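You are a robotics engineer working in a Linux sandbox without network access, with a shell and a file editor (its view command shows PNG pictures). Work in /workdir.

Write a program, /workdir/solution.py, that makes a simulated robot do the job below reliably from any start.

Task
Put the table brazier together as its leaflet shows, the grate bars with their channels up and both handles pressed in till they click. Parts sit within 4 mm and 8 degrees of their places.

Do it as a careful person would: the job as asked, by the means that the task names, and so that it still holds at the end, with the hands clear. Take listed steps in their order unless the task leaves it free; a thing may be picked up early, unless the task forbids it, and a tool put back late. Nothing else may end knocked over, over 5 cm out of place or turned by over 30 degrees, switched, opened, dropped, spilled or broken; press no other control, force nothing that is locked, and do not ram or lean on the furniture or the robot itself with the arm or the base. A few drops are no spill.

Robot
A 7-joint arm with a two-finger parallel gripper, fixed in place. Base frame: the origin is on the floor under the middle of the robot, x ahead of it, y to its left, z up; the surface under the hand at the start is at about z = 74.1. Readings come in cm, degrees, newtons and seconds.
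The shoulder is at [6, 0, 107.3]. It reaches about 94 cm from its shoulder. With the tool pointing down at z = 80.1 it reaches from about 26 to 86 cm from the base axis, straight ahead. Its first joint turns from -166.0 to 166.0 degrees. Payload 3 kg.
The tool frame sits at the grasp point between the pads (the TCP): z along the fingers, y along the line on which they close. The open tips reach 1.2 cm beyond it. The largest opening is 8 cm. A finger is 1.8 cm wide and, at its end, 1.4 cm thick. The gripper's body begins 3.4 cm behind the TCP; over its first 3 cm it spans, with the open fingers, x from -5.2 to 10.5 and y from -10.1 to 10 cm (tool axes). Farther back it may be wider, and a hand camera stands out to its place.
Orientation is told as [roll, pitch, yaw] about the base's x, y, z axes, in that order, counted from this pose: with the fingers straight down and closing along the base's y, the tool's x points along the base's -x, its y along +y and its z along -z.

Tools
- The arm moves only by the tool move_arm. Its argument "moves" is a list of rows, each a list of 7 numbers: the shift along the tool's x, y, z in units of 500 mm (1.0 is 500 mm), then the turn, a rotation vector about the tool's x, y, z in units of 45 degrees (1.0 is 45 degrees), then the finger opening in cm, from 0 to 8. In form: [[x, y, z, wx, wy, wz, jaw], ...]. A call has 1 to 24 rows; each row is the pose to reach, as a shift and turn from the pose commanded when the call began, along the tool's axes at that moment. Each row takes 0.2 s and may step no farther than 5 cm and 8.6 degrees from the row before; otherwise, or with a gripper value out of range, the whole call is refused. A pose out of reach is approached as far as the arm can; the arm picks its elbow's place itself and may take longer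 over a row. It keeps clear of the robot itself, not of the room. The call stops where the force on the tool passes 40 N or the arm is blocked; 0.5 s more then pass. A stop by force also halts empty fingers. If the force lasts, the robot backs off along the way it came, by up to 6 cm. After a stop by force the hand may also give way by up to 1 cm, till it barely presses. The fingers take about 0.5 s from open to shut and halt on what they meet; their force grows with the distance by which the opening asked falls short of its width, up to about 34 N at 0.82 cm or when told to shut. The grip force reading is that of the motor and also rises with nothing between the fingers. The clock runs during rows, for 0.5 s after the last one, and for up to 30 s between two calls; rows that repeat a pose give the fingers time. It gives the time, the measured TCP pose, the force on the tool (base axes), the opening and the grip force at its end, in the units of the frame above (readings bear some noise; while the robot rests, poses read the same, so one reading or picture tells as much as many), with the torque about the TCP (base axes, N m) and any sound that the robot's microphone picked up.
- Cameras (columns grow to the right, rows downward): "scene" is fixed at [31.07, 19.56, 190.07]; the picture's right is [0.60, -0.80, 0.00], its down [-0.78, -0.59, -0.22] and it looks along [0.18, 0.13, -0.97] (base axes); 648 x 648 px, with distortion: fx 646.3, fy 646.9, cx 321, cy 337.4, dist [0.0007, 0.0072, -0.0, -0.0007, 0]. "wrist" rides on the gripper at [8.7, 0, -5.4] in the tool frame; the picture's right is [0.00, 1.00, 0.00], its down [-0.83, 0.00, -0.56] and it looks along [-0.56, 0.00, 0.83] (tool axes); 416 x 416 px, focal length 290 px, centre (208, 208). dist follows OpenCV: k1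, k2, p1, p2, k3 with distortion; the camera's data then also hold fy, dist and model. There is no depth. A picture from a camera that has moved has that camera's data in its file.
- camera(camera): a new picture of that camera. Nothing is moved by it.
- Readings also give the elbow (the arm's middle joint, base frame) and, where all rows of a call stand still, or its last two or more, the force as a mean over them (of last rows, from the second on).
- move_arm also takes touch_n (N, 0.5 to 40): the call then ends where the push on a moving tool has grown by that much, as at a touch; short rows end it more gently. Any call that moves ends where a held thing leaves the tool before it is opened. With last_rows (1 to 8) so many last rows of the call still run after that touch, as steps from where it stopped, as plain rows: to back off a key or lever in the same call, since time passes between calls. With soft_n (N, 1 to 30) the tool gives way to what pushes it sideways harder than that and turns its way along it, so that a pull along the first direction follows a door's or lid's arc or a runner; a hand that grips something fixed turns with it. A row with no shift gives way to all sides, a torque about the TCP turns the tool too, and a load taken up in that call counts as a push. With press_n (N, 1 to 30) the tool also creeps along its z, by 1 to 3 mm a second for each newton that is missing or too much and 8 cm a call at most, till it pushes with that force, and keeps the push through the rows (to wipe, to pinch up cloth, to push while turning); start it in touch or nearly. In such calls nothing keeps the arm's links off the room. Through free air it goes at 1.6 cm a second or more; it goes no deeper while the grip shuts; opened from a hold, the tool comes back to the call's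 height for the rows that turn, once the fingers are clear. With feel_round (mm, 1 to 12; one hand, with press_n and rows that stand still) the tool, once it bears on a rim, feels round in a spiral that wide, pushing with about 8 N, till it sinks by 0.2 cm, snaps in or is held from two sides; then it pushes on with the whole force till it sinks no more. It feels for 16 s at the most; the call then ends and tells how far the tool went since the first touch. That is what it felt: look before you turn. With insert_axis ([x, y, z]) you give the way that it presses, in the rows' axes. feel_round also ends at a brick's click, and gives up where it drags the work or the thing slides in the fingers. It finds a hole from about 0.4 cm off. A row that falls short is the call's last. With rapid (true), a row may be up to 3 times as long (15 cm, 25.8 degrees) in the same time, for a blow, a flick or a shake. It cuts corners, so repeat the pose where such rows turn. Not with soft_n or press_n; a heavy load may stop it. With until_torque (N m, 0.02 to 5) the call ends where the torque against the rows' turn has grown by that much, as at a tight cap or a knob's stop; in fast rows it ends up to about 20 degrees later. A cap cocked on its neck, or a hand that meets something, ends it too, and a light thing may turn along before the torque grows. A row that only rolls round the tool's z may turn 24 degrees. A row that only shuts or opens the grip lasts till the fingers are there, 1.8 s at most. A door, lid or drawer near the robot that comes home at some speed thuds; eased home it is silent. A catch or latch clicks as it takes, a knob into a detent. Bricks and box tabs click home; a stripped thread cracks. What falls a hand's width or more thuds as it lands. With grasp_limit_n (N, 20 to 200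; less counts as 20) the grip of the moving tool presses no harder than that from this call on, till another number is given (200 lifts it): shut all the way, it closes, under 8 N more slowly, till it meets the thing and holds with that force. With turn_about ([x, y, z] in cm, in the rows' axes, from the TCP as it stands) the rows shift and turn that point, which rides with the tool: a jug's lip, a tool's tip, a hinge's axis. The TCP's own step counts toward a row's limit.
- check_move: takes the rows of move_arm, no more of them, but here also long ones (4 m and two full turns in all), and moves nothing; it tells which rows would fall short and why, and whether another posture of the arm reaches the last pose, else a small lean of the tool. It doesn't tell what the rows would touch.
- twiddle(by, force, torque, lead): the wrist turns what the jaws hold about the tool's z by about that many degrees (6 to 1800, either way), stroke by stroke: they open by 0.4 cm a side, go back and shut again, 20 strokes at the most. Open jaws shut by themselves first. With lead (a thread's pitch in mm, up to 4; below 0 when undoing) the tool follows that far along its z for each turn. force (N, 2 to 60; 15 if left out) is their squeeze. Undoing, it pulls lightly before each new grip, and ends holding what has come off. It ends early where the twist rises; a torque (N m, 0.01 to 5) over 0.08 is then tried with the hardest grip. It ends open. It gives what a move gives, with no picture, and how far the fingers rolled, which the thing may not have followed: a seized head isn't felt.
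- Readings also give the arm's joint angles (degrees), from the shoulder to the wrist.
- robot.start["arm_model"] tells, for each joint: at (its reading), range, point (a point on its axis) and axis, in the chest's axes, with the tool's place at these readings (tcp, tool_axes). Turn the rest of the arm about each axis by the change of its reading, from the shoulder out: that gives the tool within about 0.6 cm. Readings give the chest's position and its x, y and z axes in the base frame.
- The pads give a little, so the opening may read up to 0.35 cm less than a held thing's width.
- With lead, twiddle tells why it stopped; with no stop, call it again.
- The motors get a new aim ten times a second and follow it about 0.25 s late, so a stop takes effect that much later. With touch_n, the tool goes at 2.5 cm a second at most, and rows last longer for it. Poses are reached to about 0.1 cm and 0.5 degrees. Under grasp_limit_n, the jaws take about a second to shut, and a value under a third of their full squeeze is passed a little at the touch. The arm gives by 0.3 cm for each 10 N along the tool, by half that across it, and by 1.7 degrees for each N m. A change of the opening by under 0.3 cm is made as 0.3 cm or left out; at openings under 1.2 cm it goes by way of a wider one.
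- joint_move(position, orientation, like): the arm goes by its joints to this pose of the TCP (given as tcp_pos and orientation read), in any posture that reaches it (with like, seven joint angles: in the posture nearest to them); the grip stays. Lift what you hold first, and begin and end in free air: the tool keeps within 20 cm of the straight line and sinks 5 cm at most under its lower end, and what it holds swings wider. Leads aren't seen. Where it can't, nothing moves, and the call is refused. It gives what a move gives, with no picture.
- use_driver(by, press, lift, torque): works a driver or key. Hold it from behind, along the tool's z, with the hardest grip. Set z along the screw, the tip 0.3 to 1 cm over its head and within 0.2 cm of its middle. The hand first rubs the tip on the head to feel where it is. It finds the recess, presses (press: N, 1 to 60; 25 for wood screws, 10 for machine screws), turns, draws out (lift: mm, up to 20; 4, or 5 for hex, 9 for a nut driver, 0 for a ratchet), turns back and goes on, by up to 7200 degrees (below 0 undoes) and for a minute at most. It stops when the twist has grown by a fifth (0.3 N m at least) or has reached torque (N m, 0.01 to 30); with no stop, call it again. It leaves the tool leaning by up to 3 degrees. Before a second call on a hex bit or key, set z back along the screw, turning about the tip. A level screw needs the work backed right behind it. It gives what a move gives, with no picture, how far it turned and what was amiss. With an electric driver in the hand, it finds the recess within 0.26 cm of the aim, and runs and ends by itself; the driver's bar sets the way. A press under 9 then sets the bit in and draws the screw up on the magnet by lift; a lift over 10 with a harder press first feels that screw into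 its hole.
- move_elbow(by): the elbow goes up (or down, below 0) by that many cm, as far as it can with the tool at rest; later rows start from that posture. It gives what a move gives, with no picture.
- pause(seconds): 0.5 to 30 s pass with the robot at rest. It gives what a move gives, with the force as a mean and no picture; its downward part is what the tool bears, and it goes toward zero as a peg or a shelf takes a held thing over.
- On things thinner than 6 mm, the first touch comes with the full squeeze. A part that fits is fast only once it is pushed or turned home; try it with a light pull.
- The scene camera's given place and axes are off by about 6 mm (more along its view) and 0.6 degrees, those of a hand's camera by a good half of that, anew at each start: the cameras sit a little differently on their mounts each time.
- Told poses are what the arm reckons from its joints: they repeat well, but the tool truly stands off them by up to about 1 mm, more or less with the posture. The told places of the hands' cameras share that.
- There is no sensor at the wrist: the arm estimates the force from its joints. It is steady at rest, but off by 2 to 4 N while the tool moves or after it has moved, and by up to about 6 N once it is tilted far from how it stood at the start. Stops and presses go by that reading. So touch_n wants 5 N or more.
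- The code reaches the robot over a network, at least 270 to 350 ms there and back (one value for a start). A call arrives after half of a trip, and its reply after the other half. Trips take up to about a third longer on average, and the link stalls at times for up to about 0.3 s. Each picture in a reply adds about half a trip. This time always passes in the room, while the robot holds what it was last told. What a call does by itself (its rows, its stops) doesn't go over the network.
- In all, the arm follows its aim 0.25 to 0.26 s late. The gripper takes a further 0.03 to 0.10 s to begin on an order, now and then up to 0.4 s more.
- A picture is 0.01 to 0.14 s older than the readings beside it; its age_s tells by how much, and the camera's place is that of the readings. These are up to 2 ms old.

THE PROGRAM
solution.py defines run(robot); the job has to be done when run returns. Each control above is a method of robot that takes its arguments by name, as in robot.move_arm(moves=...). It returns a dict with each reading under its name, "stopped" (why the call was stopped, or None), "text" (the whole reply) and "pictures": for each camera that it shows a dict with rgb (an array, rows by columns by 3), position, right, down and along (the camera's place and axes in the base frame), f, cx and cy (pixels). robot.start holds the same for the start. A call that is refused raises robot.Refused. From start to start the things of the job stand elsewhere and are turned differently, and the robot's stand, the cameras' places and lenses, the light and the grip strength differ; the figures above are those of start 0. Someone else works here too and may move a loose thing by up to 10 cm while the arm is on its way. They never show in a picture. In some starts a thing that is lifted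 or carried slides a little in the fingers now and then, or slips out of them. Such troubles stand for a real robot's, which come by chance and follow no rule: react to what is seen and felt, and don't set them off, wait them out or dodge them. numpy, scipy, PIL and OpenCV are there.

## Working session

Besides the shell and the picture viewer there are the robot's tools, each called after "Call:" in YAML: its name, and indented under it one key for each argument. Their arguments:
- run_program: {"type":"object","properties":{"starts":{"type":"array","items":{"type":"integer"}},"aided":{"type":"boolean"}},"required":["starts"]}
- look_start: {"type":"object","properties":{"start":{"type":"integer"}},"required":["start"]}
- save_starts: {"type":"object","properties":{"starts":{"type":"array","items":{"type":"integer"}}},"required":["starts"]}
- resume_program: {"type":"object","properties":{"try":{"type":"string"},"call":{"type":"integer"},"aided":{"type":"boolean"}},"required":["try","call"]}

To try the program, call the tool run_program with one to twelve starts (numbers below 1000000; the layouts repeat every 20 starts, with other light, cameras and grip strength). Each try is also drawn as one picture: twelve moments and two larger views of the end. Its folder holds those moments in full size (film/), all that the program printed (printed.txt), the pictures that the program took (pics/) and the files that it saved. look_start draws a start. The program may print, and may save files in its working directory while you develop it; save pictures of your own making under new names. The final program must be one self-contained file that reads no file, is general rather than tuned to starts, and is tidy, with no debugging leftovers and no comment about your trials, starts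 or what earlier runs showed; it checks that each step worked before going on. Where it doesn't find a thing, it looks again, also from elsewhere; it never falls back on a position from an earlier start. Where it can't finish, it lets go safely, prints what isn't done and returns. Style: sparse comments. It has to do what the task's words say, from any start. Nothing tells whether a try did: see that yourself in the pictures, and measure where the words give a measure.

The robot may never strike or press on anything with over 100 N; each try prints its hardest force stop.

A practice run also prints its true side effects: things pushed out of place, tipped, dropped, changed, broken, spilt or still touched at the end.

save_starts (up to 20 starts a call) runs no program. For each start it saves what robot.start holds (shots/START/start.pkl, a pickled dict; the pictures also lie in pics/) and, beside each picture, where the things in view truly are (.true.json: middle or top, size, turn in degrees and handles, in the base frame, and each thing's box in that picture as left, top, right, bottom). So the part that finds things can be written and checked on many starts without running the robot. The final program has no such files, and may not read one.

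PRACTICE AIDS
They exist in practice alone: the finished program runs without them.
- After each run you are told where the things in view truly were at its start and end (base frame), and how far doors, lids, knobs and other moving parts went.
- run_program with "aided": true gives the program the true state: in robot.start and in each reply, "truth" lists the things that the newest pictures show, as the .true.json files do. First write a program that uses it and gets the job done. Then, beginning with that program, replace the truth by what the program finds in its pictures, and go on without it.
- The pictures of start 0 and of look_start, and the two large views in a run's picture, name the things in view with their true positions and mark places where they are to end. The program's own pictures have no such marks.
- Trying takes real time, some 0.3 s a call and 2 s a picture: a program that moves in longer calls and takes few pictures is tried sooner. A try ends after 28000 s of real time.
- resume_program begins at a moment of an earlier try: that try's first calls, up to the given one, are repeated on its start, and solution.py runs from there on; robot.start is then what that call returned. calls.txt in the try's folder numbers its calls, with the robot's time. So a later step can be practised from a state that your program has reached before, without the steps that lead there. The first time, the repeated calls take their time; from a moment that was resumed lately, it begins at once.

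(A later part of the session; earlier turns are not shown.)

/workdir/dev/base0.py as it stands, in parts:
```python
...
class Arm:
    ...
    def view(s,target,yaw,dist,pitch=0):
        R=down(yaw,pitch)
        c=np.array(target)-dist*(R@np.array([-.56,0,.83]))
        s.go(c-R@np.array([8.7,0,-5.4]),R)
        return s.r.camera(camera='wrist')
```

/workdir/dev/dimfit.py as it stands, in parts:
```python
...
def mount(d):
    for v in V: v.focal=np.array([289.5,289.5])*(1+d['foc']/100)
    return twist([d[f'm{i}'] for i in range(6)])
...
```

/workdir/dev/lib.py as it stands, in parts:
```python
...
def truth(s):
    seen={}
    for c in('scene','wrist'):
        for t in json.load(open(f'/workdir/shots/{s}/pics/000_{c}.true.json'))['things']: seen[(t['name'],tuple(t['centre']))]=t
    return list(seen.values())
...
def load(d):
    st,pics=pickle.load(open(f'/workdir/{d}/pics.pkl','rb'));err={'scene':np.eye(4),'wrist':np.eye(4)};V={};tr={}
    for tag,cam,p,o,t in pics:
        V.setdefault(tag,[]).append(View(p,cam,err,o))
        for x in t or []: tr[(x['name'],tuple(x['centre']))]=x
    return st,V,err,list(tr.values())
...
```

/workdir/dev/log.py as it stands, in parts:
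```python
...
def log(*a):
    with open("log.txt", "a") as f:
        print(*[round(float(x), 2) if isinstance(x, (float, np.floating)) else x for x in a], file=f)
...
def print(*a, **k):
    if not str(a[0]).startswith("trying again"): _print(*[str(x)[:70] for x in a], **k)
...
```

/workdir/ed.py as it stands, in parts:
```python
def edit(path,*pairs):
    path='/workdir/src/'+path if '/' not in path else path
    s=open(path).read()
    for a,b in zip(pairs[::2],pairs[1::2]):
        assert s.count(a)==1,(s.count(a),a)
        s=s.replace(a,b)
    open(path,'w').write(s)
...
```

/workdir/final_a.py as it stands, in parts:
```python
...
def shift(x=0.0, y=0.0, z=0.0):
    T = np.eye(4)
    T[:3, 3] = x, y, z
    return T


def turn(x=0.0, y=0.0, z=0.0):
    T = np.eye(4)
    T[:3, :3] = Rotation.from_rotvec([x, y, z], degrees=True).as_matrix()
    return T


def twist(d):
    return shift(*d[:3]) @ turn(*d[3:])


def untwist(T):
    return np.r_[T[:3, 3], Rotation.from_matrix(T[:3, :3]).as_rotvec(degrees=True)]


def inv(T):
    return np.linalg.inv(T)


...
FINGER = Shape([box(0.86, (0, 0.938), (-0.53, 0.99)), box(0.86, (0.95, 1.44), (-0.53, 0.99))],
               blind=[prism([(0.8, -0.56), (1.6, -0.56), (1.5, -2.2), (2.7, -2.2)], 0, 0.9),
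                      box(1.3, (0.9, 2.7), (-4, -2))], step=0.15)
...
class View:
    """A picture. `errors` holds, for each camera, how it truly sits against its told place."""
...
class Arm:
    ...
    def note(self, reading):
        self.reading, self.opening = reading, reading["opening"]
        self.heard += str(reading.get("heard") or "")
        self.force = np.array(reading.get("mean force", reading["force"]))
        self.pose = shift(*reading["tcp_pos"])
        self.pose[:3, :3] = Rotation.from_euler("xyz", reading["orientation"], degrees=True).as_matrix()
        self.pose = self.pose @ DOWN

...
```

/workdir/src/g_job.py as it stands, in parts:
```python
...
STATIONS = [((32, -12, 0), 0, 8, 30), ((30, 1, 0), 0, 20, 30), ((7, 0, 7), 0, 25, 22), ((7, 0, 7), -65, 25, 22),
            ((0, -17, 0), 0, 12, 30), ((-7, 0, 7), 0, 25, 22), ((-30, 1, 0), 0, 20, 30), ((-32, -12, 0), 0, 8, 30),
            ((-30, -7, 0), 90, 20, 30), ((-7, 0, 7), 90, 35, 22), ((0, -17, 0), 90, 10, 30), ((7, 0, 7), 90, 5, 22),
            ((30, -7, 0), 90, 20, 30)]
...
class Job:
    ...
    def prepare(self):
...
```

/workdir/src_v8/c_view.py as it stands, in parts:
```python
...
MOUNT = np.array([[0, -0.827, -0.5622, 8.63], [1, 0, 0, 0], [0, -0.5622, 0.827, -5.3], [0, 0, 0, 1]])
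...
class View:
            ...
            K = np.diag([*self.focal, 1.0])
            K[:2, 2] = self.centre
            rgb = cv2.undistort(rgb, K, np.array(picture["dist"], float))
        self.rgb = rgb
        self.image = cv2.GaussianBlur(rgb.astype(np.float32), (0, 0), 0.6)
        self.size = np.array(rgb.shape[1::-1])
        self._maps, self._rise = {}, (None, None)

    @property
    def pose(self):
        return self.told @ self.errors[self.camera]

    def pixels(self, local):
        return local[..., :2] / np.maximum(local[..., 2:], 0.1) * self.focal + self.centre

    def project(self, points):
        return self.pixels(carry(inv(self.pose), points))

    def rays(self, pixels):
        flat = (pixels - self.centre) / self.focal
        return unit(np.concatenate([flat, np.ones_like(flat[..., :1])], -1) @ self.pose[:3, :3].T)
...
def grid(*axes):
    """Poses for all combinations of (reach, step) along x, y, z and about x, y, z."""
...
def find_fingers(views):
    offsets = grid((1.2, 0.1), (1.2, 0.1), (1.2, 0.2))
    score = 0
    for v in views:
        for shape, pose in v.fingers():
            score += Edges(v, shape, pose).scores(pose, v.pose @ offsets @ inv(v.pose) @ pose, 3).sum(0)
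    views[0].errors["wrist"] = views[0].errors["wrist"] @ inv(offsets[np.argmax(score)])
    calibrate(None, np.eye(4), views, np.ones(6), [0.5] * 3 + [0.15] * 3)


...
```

```bash
cd /workdir && cat > t58.py <<'EOF'
exec(open('dev/lib.py').read())
import os
err={'scene':np.eye(4),'wrist':np.eye(4)}
for s in sorted(map(int,os.listdir('shots'))):
    st=pickle.load(open(f'shots/{s}/start.pkl','rb'));a=Arm.__new__(Arm);a.heard='';a.note(st)
    w=st['pictures']['wrist'];v=View(w,'wrist',err);sc=st['pictures']['scene']
    print(s,untwist(inv(a.pose)@v.tool),w['f'],w['cx'],w['rgb'].shape[0],w.get('dist'),'|',sc['rgb'].shape[:2],sc['f'],sc.get('model'),st['tcp_pos'],[t['centre'] for t in truth(s) if 'pan' in t['name']],list(st['pictures'])!=['scene','wrist'] or '')
EOF
export OMP_NUM_THREADS=1; python3 t58.py; grep -n 'MOUNT' src/*.py dev/*.py | cut -c1-170
```

```text
0 [-0.    0.01 -0.02  0.06 -0.05  0.02] 289.5 208.0 416 None | (648, 648) 646.3 radial [47.24, 10.88, 99.78] [[55.5, 39.6, 79.0]] 
1 [ 0.   -0.   -0.02  0.02  0.03 -0.  ] 289.5 208.0 416 None | (648, 648) 692.3 radial [41.25, -13.96, 106.04] [[73.6, 15.1, 79.2]] 
2 [-0.    0.01 -0.01  0.02 -0.04  0.02] 289.5 208.0 416 None | (648, 648) 659.9 radial [28.34, 48.03, 105.88] [[66.3, 18.7, 79.0]] 
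3 [ 0.01  0.    0.01 -0.06 -0.09  0.05] 289.5 208.0 416 None | (648, 648) 554.7 radial [31.4, 46.38, 107.61] [[71.9, 10.4, 79.9]] 
4 [ 0.01  0.03  0.   -0.03  0.07  0.02] 289.5 208.0 416 None | (648, 648) 652.7 radial [34.6, 40.63, 103.29] [[64.4, 16.3, 78.5]] 
5 [-0.    0.01 -0.01  0.04 -0.04 -0.08] 289.5 208.0 416 None | (648, 648) 593.1 radial [47.84, 8.09, 100.92] [[66.2, 4.1, 78.1]] 
6 [ 0.01  0.02  0.01 -0.07  0.02  0.02] 289.5 208.0 416 None | (648, 648) 726.3 radial [46.24, 18.14, 98.65] [[72.0, 19.0, 78.2]] 
7 [-0.05  0.01 -0.01 -0.09  0.01  0.02] 289.5 208.0 416 None | (648, 648) 537.3 radial [36.03, 12.92, 110.48] [[58.5, 14.6, 79.9]] 
8 [ 0.01 -0.    0.01  0.02 -0.04 -0.06] 289.5 208.0 416 None | (648, 648) 589.9 radial [38.73, 13.66, 107.25] [[65.9, 24.3, 79.2]] 
9 [-0.   -0.01 -0.    0.08 -0.14 -0.06] 289.5 208.0 416 None | (648, 648) 604.0 radial [41.92, 24.5, 105.23] [[66.1, -5.7, 78.3]] 
10 [ 0.01 -0.04  0.03  0.04  0.1   0.01] 289.5 208.0 416 None | (648, 648) 632.7 radial [36.19, -32.29, 110.69] [[64.0, 0.3, 79.5]] 
11 [ 0.    0.01 -0.01  0.04 -0.09 -0.02] 289.5 208.0 416 None | (648, 648) 611.7 radial [40.05, -22.04, 108.18] [[67.3, 12.9, 79.0]] 
12 [ 0.03  0.02  0.03 -0.12  0.03  0.03] 289.5 208.0 416 None | (648, 648) 633.9 radial [31.42, 45.62, 98.33] [[58.4, 28.3, 78.0]] 
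13 [-0.01  0.02 -0.01  0.07  0.03  0.02] 289.5 208.0 416 None | (648, 648) 544.0 radial [47.43, -18.28, 99.63] [[65.2, 3.9, 78.3]] 
14 [ 0.02 -0.    0.01  0.03  0.04  0.02] 289.5 208.0 416 None | (648, 648) 632.7 radial [47.48, -3.07, 99.62] [[72.3, 25.8, 78.8]] 
15 [-0.01 -0.01 -0.02  0.09 -0.06 -0.05] 289.5 208.0 416 None | (648, 648) 685.5 radial [39.83, 29.05, 99.08] [[63.2, 3.5, 78.2]] 
16 [-0.06  0.    0.11 -0.09  0.02 -0.03] 289.5 208.0 416 None | (648, 648) 607.6 radial [51.68, 2.5, 105.29] [[57.5, -39.5, 78.0]] 
17 [-0.03 -0.   -0.02 -0.06 -0.04  0.07] 289.5 208.0 416 None | (648, 648) 573.1 radial [45.86, 31.06, 104.13] [[66.7, 3.4, 78.3]] 
18 [ 0.01  0.   -0.02 -0.02 -0.04  0.05] 289.5 208.0 416 None | (648, 648) 552.8 radial [48.52, -0.96, 102.18] [[69.1, 14.4, 79.4]] 
19 [-0.01  0.01  0.02 -0.01  0.02 -0.06] 289.5 208.0 416 None | (648, 648) 665.2 radial [38.52, -25.67, 100.82] [[70.1, -3.5, 79.3]] 
20 [-0.01  0.01  0.01  0.06  0.03 -0.01] 289.5 208.0 416 None | (648, 648) 623.7 radial [14.96, 53.89, 104.09] [[55.5, 39.6, 78.8]] 
21 [ 0.02 -0.    0.02  0.06  0.07  0.  ] 289.5 208.0 416 None | (648, 648) 544.9 radial [35.56, 12.92, 105.87] [[73.6, 15.1, 79.3]] 
22 [ 0.   -0.01  0.02 -0.02 -0.05 -0.02] 289.5 208.0 416 None | (648, 648) 668.9 radial [38.8, 22.5, 102.14] [[66.3, 18.7, 78.8]] 
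23 [-0.   -0.01 -0.04  0.02 -0.01 -0.01] 289.5 208.0 416 None | (648, 648) 607.3 radial [37.85, 30.34, 101.8] [[71.9, 10.4, 78.3]] 
24 [ 0.    0.04  0.01 -0.08 -0.06  0.01] 289.5 208.0 416 None | (648, 648) 668.7 radial [40.74, 16.08, 108.09] [[64.4, 16.3, 79.2]] 
25 [-0.01 -0.02 -0.02  0.13 -0.   -0.02] 289.5 208.0 416 None | (648, 648) 821.7 radial [32.79, -24.09, 105.4] [[66.2, 4.1, 78.7]] 
26 [ 0.02 -0.03 -0.    0.1   0.    0.05] 289.5 208.0 416 None | (648, 648) 567.5 radial [26.12, 31.4, 99.16] [[72.0, 19.0, 78.6]] 
27 [-0.01 -0.01 -0.02  0.06 -0.03  0.04] 289.5 208.0 416 None | (648, 648) 549.9 radial [38.72, 11.41, 106.34] [[58.5, 14.6, 79.5]] 
28 [ 0.02 -0.01  0.02 -0.01  0.07  0.  ] 289.5 208.0 416 None | (648, 648) 578.8 radial [43.14, 22.09, 102.91] [[65.9, 24.3, 78.6]] 
29 [-0.01  0.04  0.    0.04 -0.07 -0.03] 289.5 208.0 416 None | (648, 648) 630.0 radial [42.19, 2.64, 103.71] [[66.1, -5.7, 78.9]] 
30 [-0.   -0.01 -0.01 -0.06 -0.14  0.07] 289.5 208.0 416 None | (648, 648) 583.5 radial [42.49, 4.99, 101.44] [[64.0, 0.3, 78.5]] 
31 [ 0.02 -0.   -0.   -0.01 -0.01 -0.04] 289.5 208.0 416 None | (648, 648) 641.5 radial [42.82, 22.8, 103.51] [[67.3, 12.9, 79.6]] 
32 [ 0.   -0.01 -0.04 -0.04 -0.06  0.07] 289.5 208.0 416 None | (648, 648) 715.5 radial [30.82, 38.65, 100.82] [[58.4, 28.3, 79.1]] 
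33 [ 0.01 -0.   -0.01  0.06  0.01 -0.02] 289.5 208.0 416 None | (648, 648) 706.4 radial [35.24, 36.14, 108.35] [[65.2, 3.9, 79.8]] 
34 [ 0.01 -0.01 -0.01  0.03  0.01  0.06] 289.5 208.0 416 None | (648, 648) 619.6 radial [43.9, 18.12, 104.51] [[72.3, 25.8, 79.6]] 
35 [-0.01  0.02 -0.03  0.1   0.02  0.01] 289.5 208.0 416 None | (648, 648) 637.2 radial [49.44, 4.23, 102.46] [[63.2, 3.5, 79.4]] 
36 [ 0.01 -0.01  0.01  0.03 -0.04  0.03] 289.5 208.0 416 None | (648, 648) 690.0 radial [13.53, -54.02, 105.09] [[57.5, -39.5, 78.4]] 
37 [-0.02  0.    0.02 -0.01 -0.02  0.02] 289.5 208.0 416 None | (648, 648) 557.7 radial [36.93, 25.98, 106.96] [[66.7, 3.4, 79.8]] 
38 [-0.01 -0.01 -0.01 -0.1  -0.03 -0.  ] 289.5 208.0 416 None | (648, 648) 574.1 radial [45.5, -1.68, 106.69] [[69.1, 14.4, 78.3]] 
39 [ 0.02  0.   -0.   -0.06 -0.01 -0.04] 289.5 208.0 416 None | (648, 648) 622.7 radial [48.15, 4.48, 108.48] [[70.1, -3.5, 78.3]] 
113 [-0.03  0.02  0.   -0.05  0.07  0.01] 289.5 208.0 416 None | (648, 648) 602.0 radial [43.21, -18.06, 106.68] [[65.2, 3.9, 78.9]] 
124 [ 0.03  0.03 -0.01 -0.07 -0.03 -0.04] 289.5 208.0 416 None | (648, 648) 651.4 radial [33.21, 45.04, 106.65] [[64.4, 16.3, 79.9]] 
211 [ 0.   -0.    0.    0.1   0.03 -0.03] 289.5 208.0 416 None | (648, 648) 683.4 radial [36.76, 41.48, 109.25] [[67.3, 12.9, 78.5]] 
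212 [-0.   -0.05  0.01  0.05  0.07  0.1 ] 289.5 208.0 416 None | (648, 648) 639.0 radial [31.78, 38.0, 99.06] [[58.4, 28.3, 78.6]] 
213 [-0.21 -0.02  0.32  0.08  0.1   0.11] 289.5 208.0 416 None | (648, 648) 689.0 radial [38.55, -29.35, 102.9] [[65.2, 3.9, 79.2]] 
214 [-0.07 -0.01  0.01 -0.02 -0.14  0.  ] 289.5 208.0 416 None | (648, 648) 630.0 radial [23.05, 44.0, 99.64] [[72.3, 25.8, 79.2]] 
215 [-0.01  0.02  0.01  0.02 -0.03  0.01] 289.5 208.0 416 None | (648, 648) 713.9 radial [40.86, -26.12, 109.73] [[63.2, 3.5, 79.9]] 
216 [ 0.    0.01 -0.01 -0.1   0.03 -0.03] 289.5 208.0 416 None | (648, 648) 673.5 radial [13.57, -37.0, 102.03] [[57.5, -39.5, 79.7]] 
1003 [-0.02  0.01 -0.03 -0.05 -0.    0.02] 289.5 208.0 416 None | (648, 648) 604.3 radial [51.87, -7.17, 110.43] [[71.9, 10.4, 79.6]] 
2047 [ 0.03  0.   -0.01  0.   -0.07  0.  ] 289.5 208.0 416 None | (648, 648) 566.1 radial [41.85, 24.57, 106.66] [[58.5, 14.6, 78.8]] 
5011 [-0.01 -0.01  0.    0.01  0.02  0.02] 289.5 208.0 416 None | (648, 648) 570.0 radial [45.34, 9.46, 100.39] [[67.3, 12.9, 79.0]] 
12345 [-0.02  0.04  0.01 -0.1   0.05 -0.02] 289.5 208.0 416 None | (648, 648) 580.9 radial [43.13, 0.88, 101.75] [[66.2, 4.1, 78.9]] 
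40018 [ 0.    0.    0.01 -0.1   0.01  0.04] 289.5 208.0 416 None | (648, 648) 671.6 radial [43.7, 1.3, 110.29] [[69.1, 14.4, 79.9]] 
77777 [ 0.02 -0.   -0.03  0.01 -0.09 -0.05] 289.5 208.0 416 None | (648, 648) 653.7 radial [41.18, 37.97, 99.56] [[66.7, 3.4, 78.6]] 
100001 [ 0.    0.01  0.03 -0.01  0.05  0.01] 289.5 208.0 416 None | (648, 648) 658.7 radial [23.96, 31.51, 102.58] [[73.6, 15.1, 78.3]] 
250006 [ 0.   -0.01  0.02 -0.01  0.    0.07] 289.5 208.0 416 None | (648, 648) 781.2 radial [48.92, 23.3, 101.62] [[72.0, 19.0, 79.0]] 
500009 [ 0.03  0.01 -0.01 -0.07 -0.01  0.04] 289.5 208.0 416 None | (648, 648) 584.2 radial [40.89, -1.48, 101.85] [[66.1, -5.7, 79.0]] 
654321 [-0.01 -0.01 -0.01  0.04 -0.06  0.02] 289.5 208.0 416 None | (648, 648) 580.9 radial [46.43, 17.24, 107.04] [[73.6, 15.1, 78.4]] 
800014 [0.01 0.01 0.02 0.04 0.02 0.06] 289.5 208.0 416 None | (648, 648) 591.3 radial [44.94, -16.57, 99.05] [[72.3, 25.8, 78.3]] 
999998 [ 0.02  0.01  0.02  0.02 -0.03  0.08] 289.5 208.0 416 None | (648, 648) 603.3 radial [44.22, -20.0, 108.02] [[69.1, 14.4, 78.3]] 
src/c_view.py:5:MOUNT = np.array([[0, -0.827, -0.5622, 8.63], [1, 0, 0, 0], [0, -0.5622, 0.827, -5.3], [0, 0, 0, 1]])
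src/c_view.py:17:        self.tool = self.told @ inv(MOUNT) if camera == "wrist" else None
src/e_arm.py:61:    camera = level(target, yaw) @ turn(y=34.2 - slant) @ DOWN @ shift(*-MOUNT[:3, 3]) @ MOUNT
src/e_arm.py:62:    return camera @ shift(z=-distance) @ inv(MOUNT)
```

```bash
cd /workdir && ls dev; grep -n 'class Spy' -A42 dev/*.py | cut -c1-190 | head -80; grep -n '\.tool\b' src/c_view.py src/d_find.py | head; grep -n 'errors' src/*.py dev/*.py | cut -c1-170
```

```text
D.json
D2.json
base0.py
cal.pkl
cands.pkl
collect.py
dimfit.py
drop.py
e1.py
e2.py
e3.py
e4.py
e5.py
e6.py
e7.py
e8.py
e9.py
h_comb.py
lib.py
log.py
pans.pkl
rel.py
rev.py
reviewed.pkl
skip.py
stock.pkl
dev/log.py:13:class Spy:
dev/log.py-14-    def __init__(s, robot):
dev/log.py-15-        s.r = robot; s.start = robot.start; s.Refused = robot.Refused; s.n = 0; s.truth = robot.start.get("truth"); SPY["spy"] = s; s.last = None
dev/log.py-16-    def __getattr__(s, name):
dev/log.py-17-        def call(**k):
dev/log.py-18-            s.n += 1
dev/log.py-19-            r = getattr(s.r, name)(**k)
dev/log.py-20-            if r.get("truth"): s.truth = SPY.setdefault("truths", {})[s.n] = r["truth"]
dev/log.py-21-            for c, p in (r.get("pictures") or {}).items(): SPY[tuple(np.round(p["position"], 2))] = s.n
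dev/log.py-22-            return r
dev/log.py-23-        return call
dev/log.py-24-def number(v): return SPY.get(tuple(np.round(v.told[:3, 3], 2)), 0)
dev/log.py-25-def log_fit(tag, part, before, views, screens, quality):
dev/log.py-26-    spy = SPY["spy"]; c = carry(part.pose, [0, 0, part.kind.height / 2])
dev/log.py-27-    tr = [t for t in spy.truth or [] if part.kind.name.split()[-1] in t["name"]]
dev/log.py-28-    t = min(tr, key=lambda t: np.linalg.norm(c - t["centre"])) if tr else None
dev/log.py-29-    log(" #%d" % spy.n, tag, part.kind.name, "moved", untwist(inv(before) @ part.pose), "support", quality,
dev/log.py-30-        *(("err", part.pose[:3, :3].T @ (c - t["centre"]), "tilt", tilt_of(part.pose), t["tilt"]) if t else ()))
dev/log.py-31-    with open("fits.pkl", "ab") as f:
dev/log.py-32-        names = {id(k.shape): k.name for k in (PAN, *KIT, *STANDS.values())}
dev/log.py-33-        pickle.dump(dict(n=spy.n, tag=tag, kind=part.kind.name, before=before, pose=part.pose, views=[(number(v), v.opening) for v in views], errors=dict(views[0].errors), scre
dev/log.py-34-def log_truth(job):
dev/log.py-35-    tr = SPY["spy"].truth
dev/log.py-36-    if tr:
dev/log.py-37-        P = inv(job.bench.pan.pose)
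dev/log.py-38-        log("TRUTH", *["%s%s t%d" % (t["name"].split()[-1], carry(P, t["centre"]), t["tilt"]) for t in tr if abs(carry(P, t["centre"])[0]) < 16 and abs(carry(P, t["centre"])[1]
dev/log.py-39-RESUME = None
dev/log.py-40-def log_review(job, spot, views):
dev/log.py-41-    log("NOTE review")
dev/log.py-42-    save_state(job, "reviews.pkl", spot=spot, views=[(number(v), v.opening) for v in views], truths=[SPY["truths"].get(number(v)) for v in views])
dev/log.py-43-def save_state(job, name="states.pkl", **more):
dev/log.py-44-    b = job.bench
dev/log.py-45-    with open(name, "ab") as f:
dev/log.py-46-        pickle.dump(dict(**more, set_back=b.set_back, pulls={k.name: [(m.tool, g) for m, g in v] for k, v in b.pulls.items()}, doubts=job.doubts, tries=job.tries, homes=[("fire
dev/log.py-47-                         parts=[(p.kind.name, p.pose, p.place and p.place.name, p.stray) for p in b.parts]), f)
dev/log.py-48-def restore(job):
dev/log.py-49-    if not RESUME: return False
dev/log.py-50-    import base64
dev/log.py-51-    st = pickle.loads(base64.b64decode(RESUME)); K = {k.name: k for k in (*KIT, *STANDS.values())}
dev/log.py-52-    SPY["spy"].n = st["n"]; job.errors.update(st["errors"]); b = job.bench = Bench(st["frame"], st["leaflets"]); b.pan.pose = st["pan"]
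dev/log.py-53-    b.stands = [Part(K[n], T) for n, T in st["rails"]]; job.arm.jaw = st["jaw"]
dev/log.py-54-    for n, T, place, *more in st["parts"]:
dev/log.py-55-        b.parts.append(Part(K[n], T, *more)); b.parts[-1].place = next((p for p in PLACES if p.name == place), None)
src/c_view.py:17:        self.tool = self.told @ inv(MOUNT) if camera == "wrist" else None
src/c_view.py:55:        if self.tool is None:
src/c_view.py:57:        return [(FINGER, self.tool @ turn(z=a) @ shift(y=self.opening / 2)) for a in (0, 180)]
src/c_view.py:10:    """A picture. `errors` holds, for each camera, how it truly sits against its told place."""
src/c_view.py:12:    def __init__(self, picture, camera, errors, opening=8.0):
src/c_view.py:13:        self.camera, self.errors, self.opening = camera, errors, opening
src/c_view.py:32:        return self.told @ self.errors[self.camera]
src/c_view.py:253:    errors, camera = views[0].errors, views[0].camera
src/c_view.py:259:            H, b = np.diag(stiff), -stiff * np.r_[untwist(inv(prior) @ T), untwist(errors[camera])]
src/c_view.py:266:            T, errors[camera] = T @ twist(d[:6]), errors[camera] @ twist(d[6:])
src/c_view.py:276:    views[0].errors["wrist"] = views[0].errors["wrist"] @ inv(offsets[np.argmax(score)])
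src/g_job.py:17:        self.errors = {"scene": np.eye(4), "wrist": np.eye(4)}
src/g_job.py:80:        return View(picture, "wrist", self.errors, self.arm.opening)
src/g_job.py:118:        scene = View(self.robot.camera(camera="scene")["pictures"]["scene"], "scene", self.errors)
src/g_job.py:134:        log("calibrated", untwist(self.errors["wrist"]), untwist(pan), support(PAN, pan, close))  #dev
dev/dimfit.py:51:errors={'wrist':np.eye(4)}
dev/dimfit.py:53:V=[View(load(f),'wrist',errors) for f in files]
dev/dimfit.py:61:    SH={k:Shape(*build(k,D),step=.15 if k=='finger' else .35) for k in kinds};FINGER=SH['finger'];errors['wrist']=mount(D)
dev/dimfit.py:69:    errors['wrist']=mount(D)
dev/dimfit.py:76:        errors['wrist']=mount(d);P={}
dev/log.py:33:        pickle.dump(dict(n=spy.n, tag=tag, kind=part.kind.name, before=before, pose=part.pose, views=[(number(v), v.opening) for v in views], errors=dict(vi
dev/log.py:46:        pickle.dump(dict(**more, set_back=b.set_back, pulls={k.name: [(m.tool, g) for m, g in v] for k, v in b.pulls.items()}, doubts=job.doubts, tries=job.
dev/log.py:52:    SPY["spy"].n = st["n"]; job.errors.update(st["errors"]); b = job.bench = Bench(st["frame"], st["leaflets"]); b.pan.pose = st["pan"]
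dev/rev.py:16:def views_of(st): return [pic(st['dir'],n,st['errors'],o) for n,o in st['views']]
```

```bash
cd /workdir && cat > p1.py <<'EOF'
from ed import edit
edit('c_view.py','''    """A picture. `errors` holds, for each camera, how it truly sits against its told place."""''',
'''    """A picture. `errors` holds how each camera is off its told place, and the hand's told one off its mount."""''',
'''        self.tool = self.told @ inv(MOUNT) if camera == "wrist" else None
''','',
'''    def pixels(self, local):''','''    @property
    def tool(self):
        return self.told @ inv(MOUNT @ self.errors["mount"])

    def pixels(self, local):''',
'''        if self.tool is None:
            return []
        return [(FINGER, self.tool @ turn(z=a) @ shift(y=self.opening / 2)) for a in (0, 180)]''',
'''        sides = (0, 180) if self.camera == "wrist" else ()
        return [(FINGER, self.tool @ turn(z=a) @ shift(y=self.opening / 2)) for a in sides]''',
'''    offsets = grid((1.2, 0.1), (1.2, 0.1), (1.2, 0.2))
    score = 0
''','''    offsets, errors, score = grid((1.2, 0.1), (1.2, 0.1), (1.2, 0.2)), views[0].errors, 0
    errors["wrist"] = inv(errors["mount"])
''',
'''    views[0].errors["wrist"] = views[0].errors["wrist"] @ inv(offsets[np.argmax(score)])''',
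'''    errors["wrist"] = errors["wrist"] @ inv(offsets[np.argmax(score)])''')
edit('g_job.py','''        self.errors = {"scene": np.eye(4), "wrist": np.eye(4)}
''','''        self.errors, self.mounts = dict.fromkeys(("scene", "wrist", "mount"), np.eye(4)), []
''','''        return View(picture, "wrist", self.errors, self.arm.opening)
''','''        view = View(picture, "wrist", self.errors, self.arm.opening)
        if len(self.mounts) < len(STATIONS) + 3:
            self.mounts.append(untwist(inv(self.arm.pose @ MOUNT) @ view.told))
            self.errors["mount"] = twist(np.mean(self.mounts, 0))
            log("mount", self.mounts[-1], np.mean(self.mounts, 0))  #dev
        return view
''')
EOF
python3 p1.py; sed -i 's/job.errors.update(st\["errors"\]);/job.errors.update(st["errors"]); job.mounts = [0] * 16;/' dev/log.py; cat build.py; cat > dev/only.py <<'EOF'
def _assemble(self):
    self.prepare()
    r = self.robot.camera(camera="wrist"); log("KEYS", list(r))
Job.assemble = _assemble
EOF
python3 build.py dev dev/only.py
```

```text
import glob,sys,re
# build.py dev|final [extra files...]
mode=sys.argv[1]
text=''.join(open(f).read() for f in sorted(glob.glob('/workdir/src/*.py')))
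if mode=='final': text=''.join(l for l in text.splitlines(True) if not l.rstrip().endswith('#dev'))
else:
    text+=open('/workdir/dev/log.py').read()
    for f in sys.argv[2:]:
        if ':' in f:
            import pickle,base64
            d,n=f.split(':');fh=open(glob.glob('/workdir/runs/'+d)[0]+'/states.pkl','rb');S=[]
            while True:
                try: S.append(pickle.load(fh))
                except EOFError: break
            st=[s for s in S if s['n']<=int(n)][-1];print('resume at call',st['n'],'placed',sum(p[2] is not None for p in st['parts']))
            st.setdefault('homes',[p[:2] for p in S[0]['parts']])
            text+='RESUME=%r\n'%base64.b64encode(pickle.dumps(st))
        else: text+=open(f).read()
compile(text,'s','exec')
open('/workdir/solution.py','w').write(text);print(len(text.splitlines()),'lines')
2316 lines
```

Call:
run_program:
  starts: [213,111]
  aided: true

```text
start 213: the program ran to its end; ended at 88 s after 35 calls; force stops 0; side effects: none; picture: runs/057_start213/film.png
truly, at the start (base frame, cm): brazier pan middle [65.2, 3.9, 79.2], turned -91.0 degrees; grate bar middle [44.0, 36.1, 77.1], turned -7.0 degrees; grate bar middle [47.4, 35.6, 77.1], turned -7.0 degrees; grate bar middle [50.8, 35.2, 77.1], turned -7.0 degrees; grate bar middle [54.1, 34.7, 77.1], turned -7.0 degrees; grate bar middle [57.5, 34.3, 77.1], turned -7.0 degrees; grate bar middle [60.9, 33.9, 77.1], turned -7.0 degrees; grate bar middle [64.3, 33.4, 77.1], turned -7.0 degrees; grate bar middle [67.6, 33.0, 77.1], turned -7.0 degrees; grate bar middle [71.0, 32.5, 77.1], turned -7.0 degrees; grate comb middle [47.4, 3.6, 76.9], turned -91.0 degrees; grate comb middle [51.2, 3.5, 76.9], turned -91.0 degrees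; grease gutter middle [43.0, 3.7, 76.0], turned -91.0 degrees; small firebrick middle [46.6, -35.8, 76.1], turned -3.0 degrees; small firebrick middle [54.9, -35.7, 76.1], turned 168.0 degrees; small firebrick middle [62.8, -31.4, 76.1], turned -3.0 degrees
truly, at the end (base frame, cm): brazier pan middle [65.2, 3.9, 79.2], turned -91.0 degrees; grate bar middle [44.0, 36.1, 77.1], turned -7.0 degrees; grate bar middle [47.4, 35.6, 77.1], turned -7.0 degrees; grate bar middle [50.8, 35.2, 77.1], turned -7.0 degrees; grate bar middle [54.1, 34.7, 77.1], turned -7.0 degrees; grate bar middle [57.5, 34.3, 77.1], turned -7.0 degrees; grate bar middle [60.9, 33.9, 77.1], turned -7.0 degrees; grate bar middle [64.3, 33.4, 77.1], turned -7.0 degrees; grate bar middle [67.6, 33.0, 77.1], turned -7.0 degrees; grate bar middle [71.0, 32.5, 77.1], turned -7.0 degrees; grate comb middle [47.4, 3.6, 76.9], turned -91.0 degrees; grate comb middle [51.2, 3.5, 76.9], turned -91.0 degrees; grease gutter middle [43.0, 3.7, 76.0], turned -91.0 degrees; small firebrick middle [46.6, -35.8, 76.1], turned -3.0 degrees; small firebrick middle [54.9, -35.7, 76.1], turned 168.0 degrees; small firebrick middle [74.5, -32.0, 76.0], turned 169.0 degrees
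not done: firebrick 1, firebrick 2, firebrick 3, firebrick 4, grease p

start 111: the program ran to its end; ended at 84 s after 35 calls; force stops 0; side effects: none; picture: runs/057_start111/film.png
truly, at the start (base frame, cm): brazier pan middle [67.3, 12.9, 78.6], turned -90.0 degrees; grate bar middle [44.4, 42.2, 76.5], turned 10.0 degrees; grate bar middle [47.7, 42.8, 76.5], turned 10.0 degrees; grate bar middle [51.1, 43.4, 76.5], turned 10.0 degrees; grate bar middle [54.4, 44.0, 76.5], turned 10.0 degrees; grate bar middle [57.8, 44.7, 76.5], turned 10.0 degrees; grate bar middle [61.1, 45.3, 76.5], turned 10.0 degrees; grate bar middle [64.4, 45.9, 76.5], turned 10.0 degrees; grate bar middle [67.8, 46.5, 76.5], turned 10.0 degrees; grate bar middle [71.1, 47.1, 76.5], turned 10.0 degrees; grate comb middle [46.0, 12.0, 76.2], turned -88.0 degrees; grate comb middle [49.8, 12.2, 76.2], turned -88.0 degrees; grease gutter middle [41.6, 11.8, 75.4], turned -88.0 degrees; small firebrick middle [47.7, -17.8, 75.5], turned -76.0 degrees; small firebrick middle [63.6, -18.6, 75.5], turned 28.0 degrees; small firebrick middle [46.6, -28.1, 75.3], turned -82.0 degrees
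truly, at the end (base frame, cm): brazier pan middle [67.3, 12.9, 78.6], turned -90.0 degrees; grate bar middle [44.4, 42.2, 76.5], turned 10.0 degrees; grate bar middle [47.7, 42.8, 76.5], turned 10.0 degrees; grate bar middle [51.1, 43.4, 76.5], turned 10.0 degrees; grate bar middle [54.4, 44.0, 76.5], turned 10.0 degrees; grate bar middle [57.8, 44.7, 76.5], turned 10.0 degrees; grate bar middle [61.1, 45.3, 76.5], turned 10.0 degrees; grate bar middle [64.4, 45.9, 76.5], turned 10.0 degrees; grate bar middle [67.8, 46.5, 76.5], turned 10.0 degrees; grate bar middle [71.1, 47.1, 76.5], turned 10.0 degrees; grate comb middle [46.0, 12.0, 76.2], turned -88.0 degrees; grate comb middle [49.8, 12.2, 76.2], turned -88.0 degrees; grease gutter middle [41.6, 11.8, 75.4], turned -88.0 degrees; small firebrick middle [47.7, -17.8, 75.5], turned -76.0 degrees; small firebrick middle [63.6, -18.6, 75.5], turned 28.0 degrees; small firebrick middle [46.6, -28.1, 75.3], turned -82.0 degrees
not done: firebrick 1, firebrick 2, firebrick 3, firebrick 4, grease p
```

```bash
cd /workdir && grep -h 'mount\|calib\|KEYS\|CRASH' runs/055*/log.txt
```

```text
grep: runs/055*/log.txt: No such file or directory
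```

```bash
cd /workdir && grep -h 'mount\|calib\|KEYS\|CRASH' runs/057*/log.txt
```

```text
mount [-0.03 -0.01  0.01 -0.1   0.04 -0.11] [-0.03 -0.01  0.01 -0.1   0.04 -0.11]
mount [ 0.04 -0.01  0.03 -0.07  0.07 -0.02] [ 0.   -0.01  0.02 -0.09  0.06 -0.06]
mount [ 0.04  0.    0.03 -0.09  0.07 -0.11] [ 0.02 -0.01  0.03 -0.09  0.06 -0.08]
mount [ 0.01 -0.03  0.02 -0.04  0.04  0.02] [ 0.01 -0.01  0.03 -0.07  0.06 -0.05]
mount [-0.01 -0.02  0.03 -0.07  0.08 -0.  ] [ 0.01 -0.01  0.03 -0.07  0.06 -0.04]
mount [-0.   -0.01  0.   -0.05  0.2   0.08] [ 0.01 -0.01  0.02 -0.07  0.08 -0.02]
mount [-0.03  0.   -0.02  0.1   0.17 -0.12] [ 0.   -0.01  0.02 -0.04  0.1  -0.04]
mount [-0.01  0.    0.05  0.04  0.04 -0.01] [ 0.   -0.01  0.02 -0.03  0.09 -0.03]
mount [-0.03 -0.08  0.02 -0.03  0.08  0.03] [-0.   -0.02  0.02 -0.03  0.09 -0.03]
mount [-0.   -0.06  0.03 -0.04  0.18  0.05] [-0.   -0.02  0.02 -0.03  0.1  -0.02]
mount [-0.02  0.02 -0.02 -0.01  0.13  0.03] [-0.   -0.02  0.02 -0.03  0.1  -0.01]
mount [ 0.01 -0.02  0.03 -0.05 -0.02  0.05] [-0.   -0.02  0.02 -0.03  0.09 -0.01]
mount [ 0.01  0.02  0.02  0.03  0.01 -0.03] [-0.   -0.01  0.02 -0.03  0.08 -0.01]
mount [-0.02  0.07 -0.02 -0.06  0.08 -0.05] [-0.   -0.01  0.02 -0.03  0.08 -0.01]
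mount [ 0.05  0.01  0.01 -0.05 -0.1  -0.09] [-0.   -0.01  0.02 -0.03  0.07 -0.02]
mount [ 0.01  0.03  0.   -0.04 -0.01 -0.01] [ 0.   -0.01  0.01 -0.03  0.07 -0.02]
calibrated [ 0.01  0.11 -0.89  0.14 -0.3   0.28] [ 67.18  12.91  73.59   0.     0.01 -90.19] 0.58
KEYS ['stopped', 'text', 'taken', 'truth', 'pictures']
mount [-0.03 -0.02  0.36  0.08  0.   -0.01] [-0.03 -0.02  0.36  0.08  0.   -0.01]
mount [-0.03 -0.    0.31  0.11 -0.01  0.15] [-0.03 -0.01  0.33  0.1  -0.01  0.07]
mount [-0.04 -0.03  0.33  0.08  0.06  0.21] [-0.03 -0.02  0.33  0.09  0.02  0.12]
mount [0.04 0.01 0.39 0.03 0.   0.14] [-0.02 -0.01  0.35  0.07  0.01  0.12]
mount [ 0.    0.01  0.39 -0.06  0.1   0.02] [-0.01 -0.01  0.36  0.05  0.03  0.1 ]
mount [-0.05 -0.    0.39 -0.04  0.22  0.14] [-0.02 -0.01  0.36  0.03  0.06  0.11]
mount [ 0.03 -0.02  0.34 -0.01  0.    0.05] [-0.01 -0.01  0.36  0.03  0.05  0.1 ]
mount [-0.03 -0.03  0.34 -0.13  0.06  0.01] [-0.01 -0.01  0.36  0.01  0.06  0.09]
mount [-0.01  0.01  0.33  0.11  0.03  0.03] [-0.01 -0.01  0.35  0.02  0.05  0.08]
mount [-0.02 -0.01  0.39  0.1  -0.05  0.1 ] [-0.01 -0.01  0.36  0.03  0.04  0.08]
mount [ 0.03 -0.02  0.31  0.16 -0.06  0.02] [-0.01 -0.01  0.35  0.04  0.03  0.08]
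mount [ 0.    0.03  0.31  0.18 -0.06  0.04] [-0.01 -0.01  0.35  0.05  0.02  0.08]
mount [-0.02 -0.01  0.33  0.04 -0.01 -0.11] [-0.01 -0.01  0.35  0.05  0.02  0.06]
mount [ 0.03  0.01  0.36  0.11 -0.09  0.09] [-0.01 -0.01  0.35  0.05  0.01  0.06]
mount [-0.01 -0.02  0.29  0.08 -0.11  0.  ] [-0.01 -0.01  0.35  0.06  0.01  0.06]
mount [-0.02  0.01  0.38  0.14 -0.06  0.07] [-0.01 -0.01  0.35  0.06  0.    0.06]
calibrated [ 0.24 -0.17 -1.23  0.35  0.01  0.08] [ 65.02   3.87  74.16  -0.     0.   -90.49] 0.53
KEYS ['stopped', 'text', 'taken', 'truth', 'pictures']
```

```bash
cd /workdir && sed -i "s/err={'scene':np.eye(4),'wrist':np.eye(4)}/err={'scene':np.eye(4),'wrist':np.eye(4),'mount':np.eye(4)}/" dev/lib.py t54.py && python3 build.py dev && cat sm.py && cat show.py
```

```text
2312 lines
import sys,glob,re
import numpy as np
Q={}
for d in sorted(glob.glob('/workdir/runs/'+sys.argv[1])):
    out=[];cur='';n=0;t=0;last=''
    def add(s):
        global last
        if out and out[-1].endswith(s): return
        out.append((f'[{cur}] ' if cur!=last else '')+f'#{n} {s}');last=cur
    for l in open(d+'/log.txt'):
        if l.startswith('====='): cur=l[6:].strip().replace('grate ','').replace('fire','').replace('grease ','')
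        m=re.search(r'#(\d+)',l)
        if m: n=m.group(1)
        if l.startswith('MISHAP') and not(out and 'DROP' in out[-1]): add(l[7:60].strip())
        m=re.search(r'#\d+ (\w+) (.*) moved \[(.*?)\] support ([\d.]+)',l)
        if m:
            v=np.array(m.group(3).split(),float);Q.setdefault((m.group(1),m.group(2)),[]).append(float(m.group(4)))
            if m.group(1)=='hold' and(abs(v[0])>.3 or abs(v[2])>.25 or abs(v[4])>2.5): add(f'slide {v[0]:.1f},{v[2]:.1f},{v[4]:.0f}')
            if m.group(1)=='pan' and(abs(v[:2]).max()>.2 or abs(v[5])>.7): add(f'pan {v[0]:.1f},{v[1]:.1f},{v[5]:.1f}')
        if l.startswith('seated') and float(l.split()[1])>(.95 if 'bar' in cur else 1.5 if 'handle' in cur else .3): add(f'high {l.split()[1]}'+'w'*('wrig' in l))
        if l.startswith('placed'):
            v=np.array(re.search(r'\[(.*?)\]',l).group(1).split(),float)
            if np.linalg.norm(v[:3])>.25 or abs(v[3:5]).max()>3 or 'False' in l: add(f'off {v[:4].round(1).tolist()}'+' unseen'*('False' in l))
        if 'heard' in l and "'snap'" not in l: add(l.split("heard':")[-1].strip(" '}\n")[:20])
        if 'passed its limit' in l: add('FORCE '+l.split('limit at ')[1][:5]+l.split('jaw')[1][:22].split(' q')[0])
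        if l.startswith('TRUTH'): bad=re.findall(r'([a-z]+)\[([^]]*)\] t([3-9]|[1-9]\d+)\b',l);[add('TILT %s %s'%(b[0],b[2])) for b in bad]
        if l.startswith('NOTE') and not l.startswith('NOTE review') and not re.match(r'NOTE sign.* (0.[7-9]|[1-9].)\d*$',l): add(re.sub(' +',' ',l[5:90].strip()))
    print(d.split('/')[-1],f'(end {cur} #{n})','|','; '.join(out)[:int(sys.argv[3]) if sys.argv[3:] else 900])
if sys.argv[2:3]==['q']:
    for k in sorted(Q): print(k,len(Q[k]),np.percentile(Q[k],[0,5,50]).round(2),end='; ')
exec(open('/workdir/dev/lib.py').read())
from PIL import Image
K={k.name:k for k in (PAN,*KIT,*STANDS.values())}
def pic(d,n,err,opening=8):
    calls=[int(l.split()[0]) for l in open(d+'/calls.txt') if l.rstrip().endswith('camera')]
    fs=sorted(glob.glob(f'{d}/pics/*.png'),key=lambda f:int(f.split('/')[-1].split('_')[0]))
    f=fs[calls.index(n)-len(calls)];j=json.load(open(f[:-3]+'json'));j['rgb']=np.array(Image.open(f).convert('RGB'));return View(j,f[:-4].split('_')[-1],err,opening)
def records(d):
    out=[]
    with open(d+'/fits.pkl','rb') as f:
        while True:
            try: out.append(pickle.load(f))
            except EOFError: return out
def unpack(d,r): return K[r['kind']],[pic(d,n,r['errors'],o) for n,o in r['views']],[(K[n].shape,T) for n,T in r['screens']]
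if __name__=='__main__':
    ims=[]
    for a in sys.argv[1:]:
        if '_' in a: d=glob.glob('/workdir/runs/'+a)[0];R=records(d);continue
        a=str(max(int(l.split()[0]) for l in open(d+'/calls.txt') if l.rstrip().endswith('camera') and int(l.split()[0])<=int(a)));rs=[r for r in R if r['n']==int(a)]
        if not rs: ims.append(overlay(pic(d,int(a),R[0]['errors']),[],416,text=a));continue
        k,vs,sc=unpack(d,rs[-1])
        ims.append(overlay(vs[-1],[(K[r['kind']].shape,r['pose'],(0,255,0) if r['tag']!='pan' else (255,0,255)) for r in rs],416,text=a))
    sheet(ims,n=min(3,len(ims)))
```

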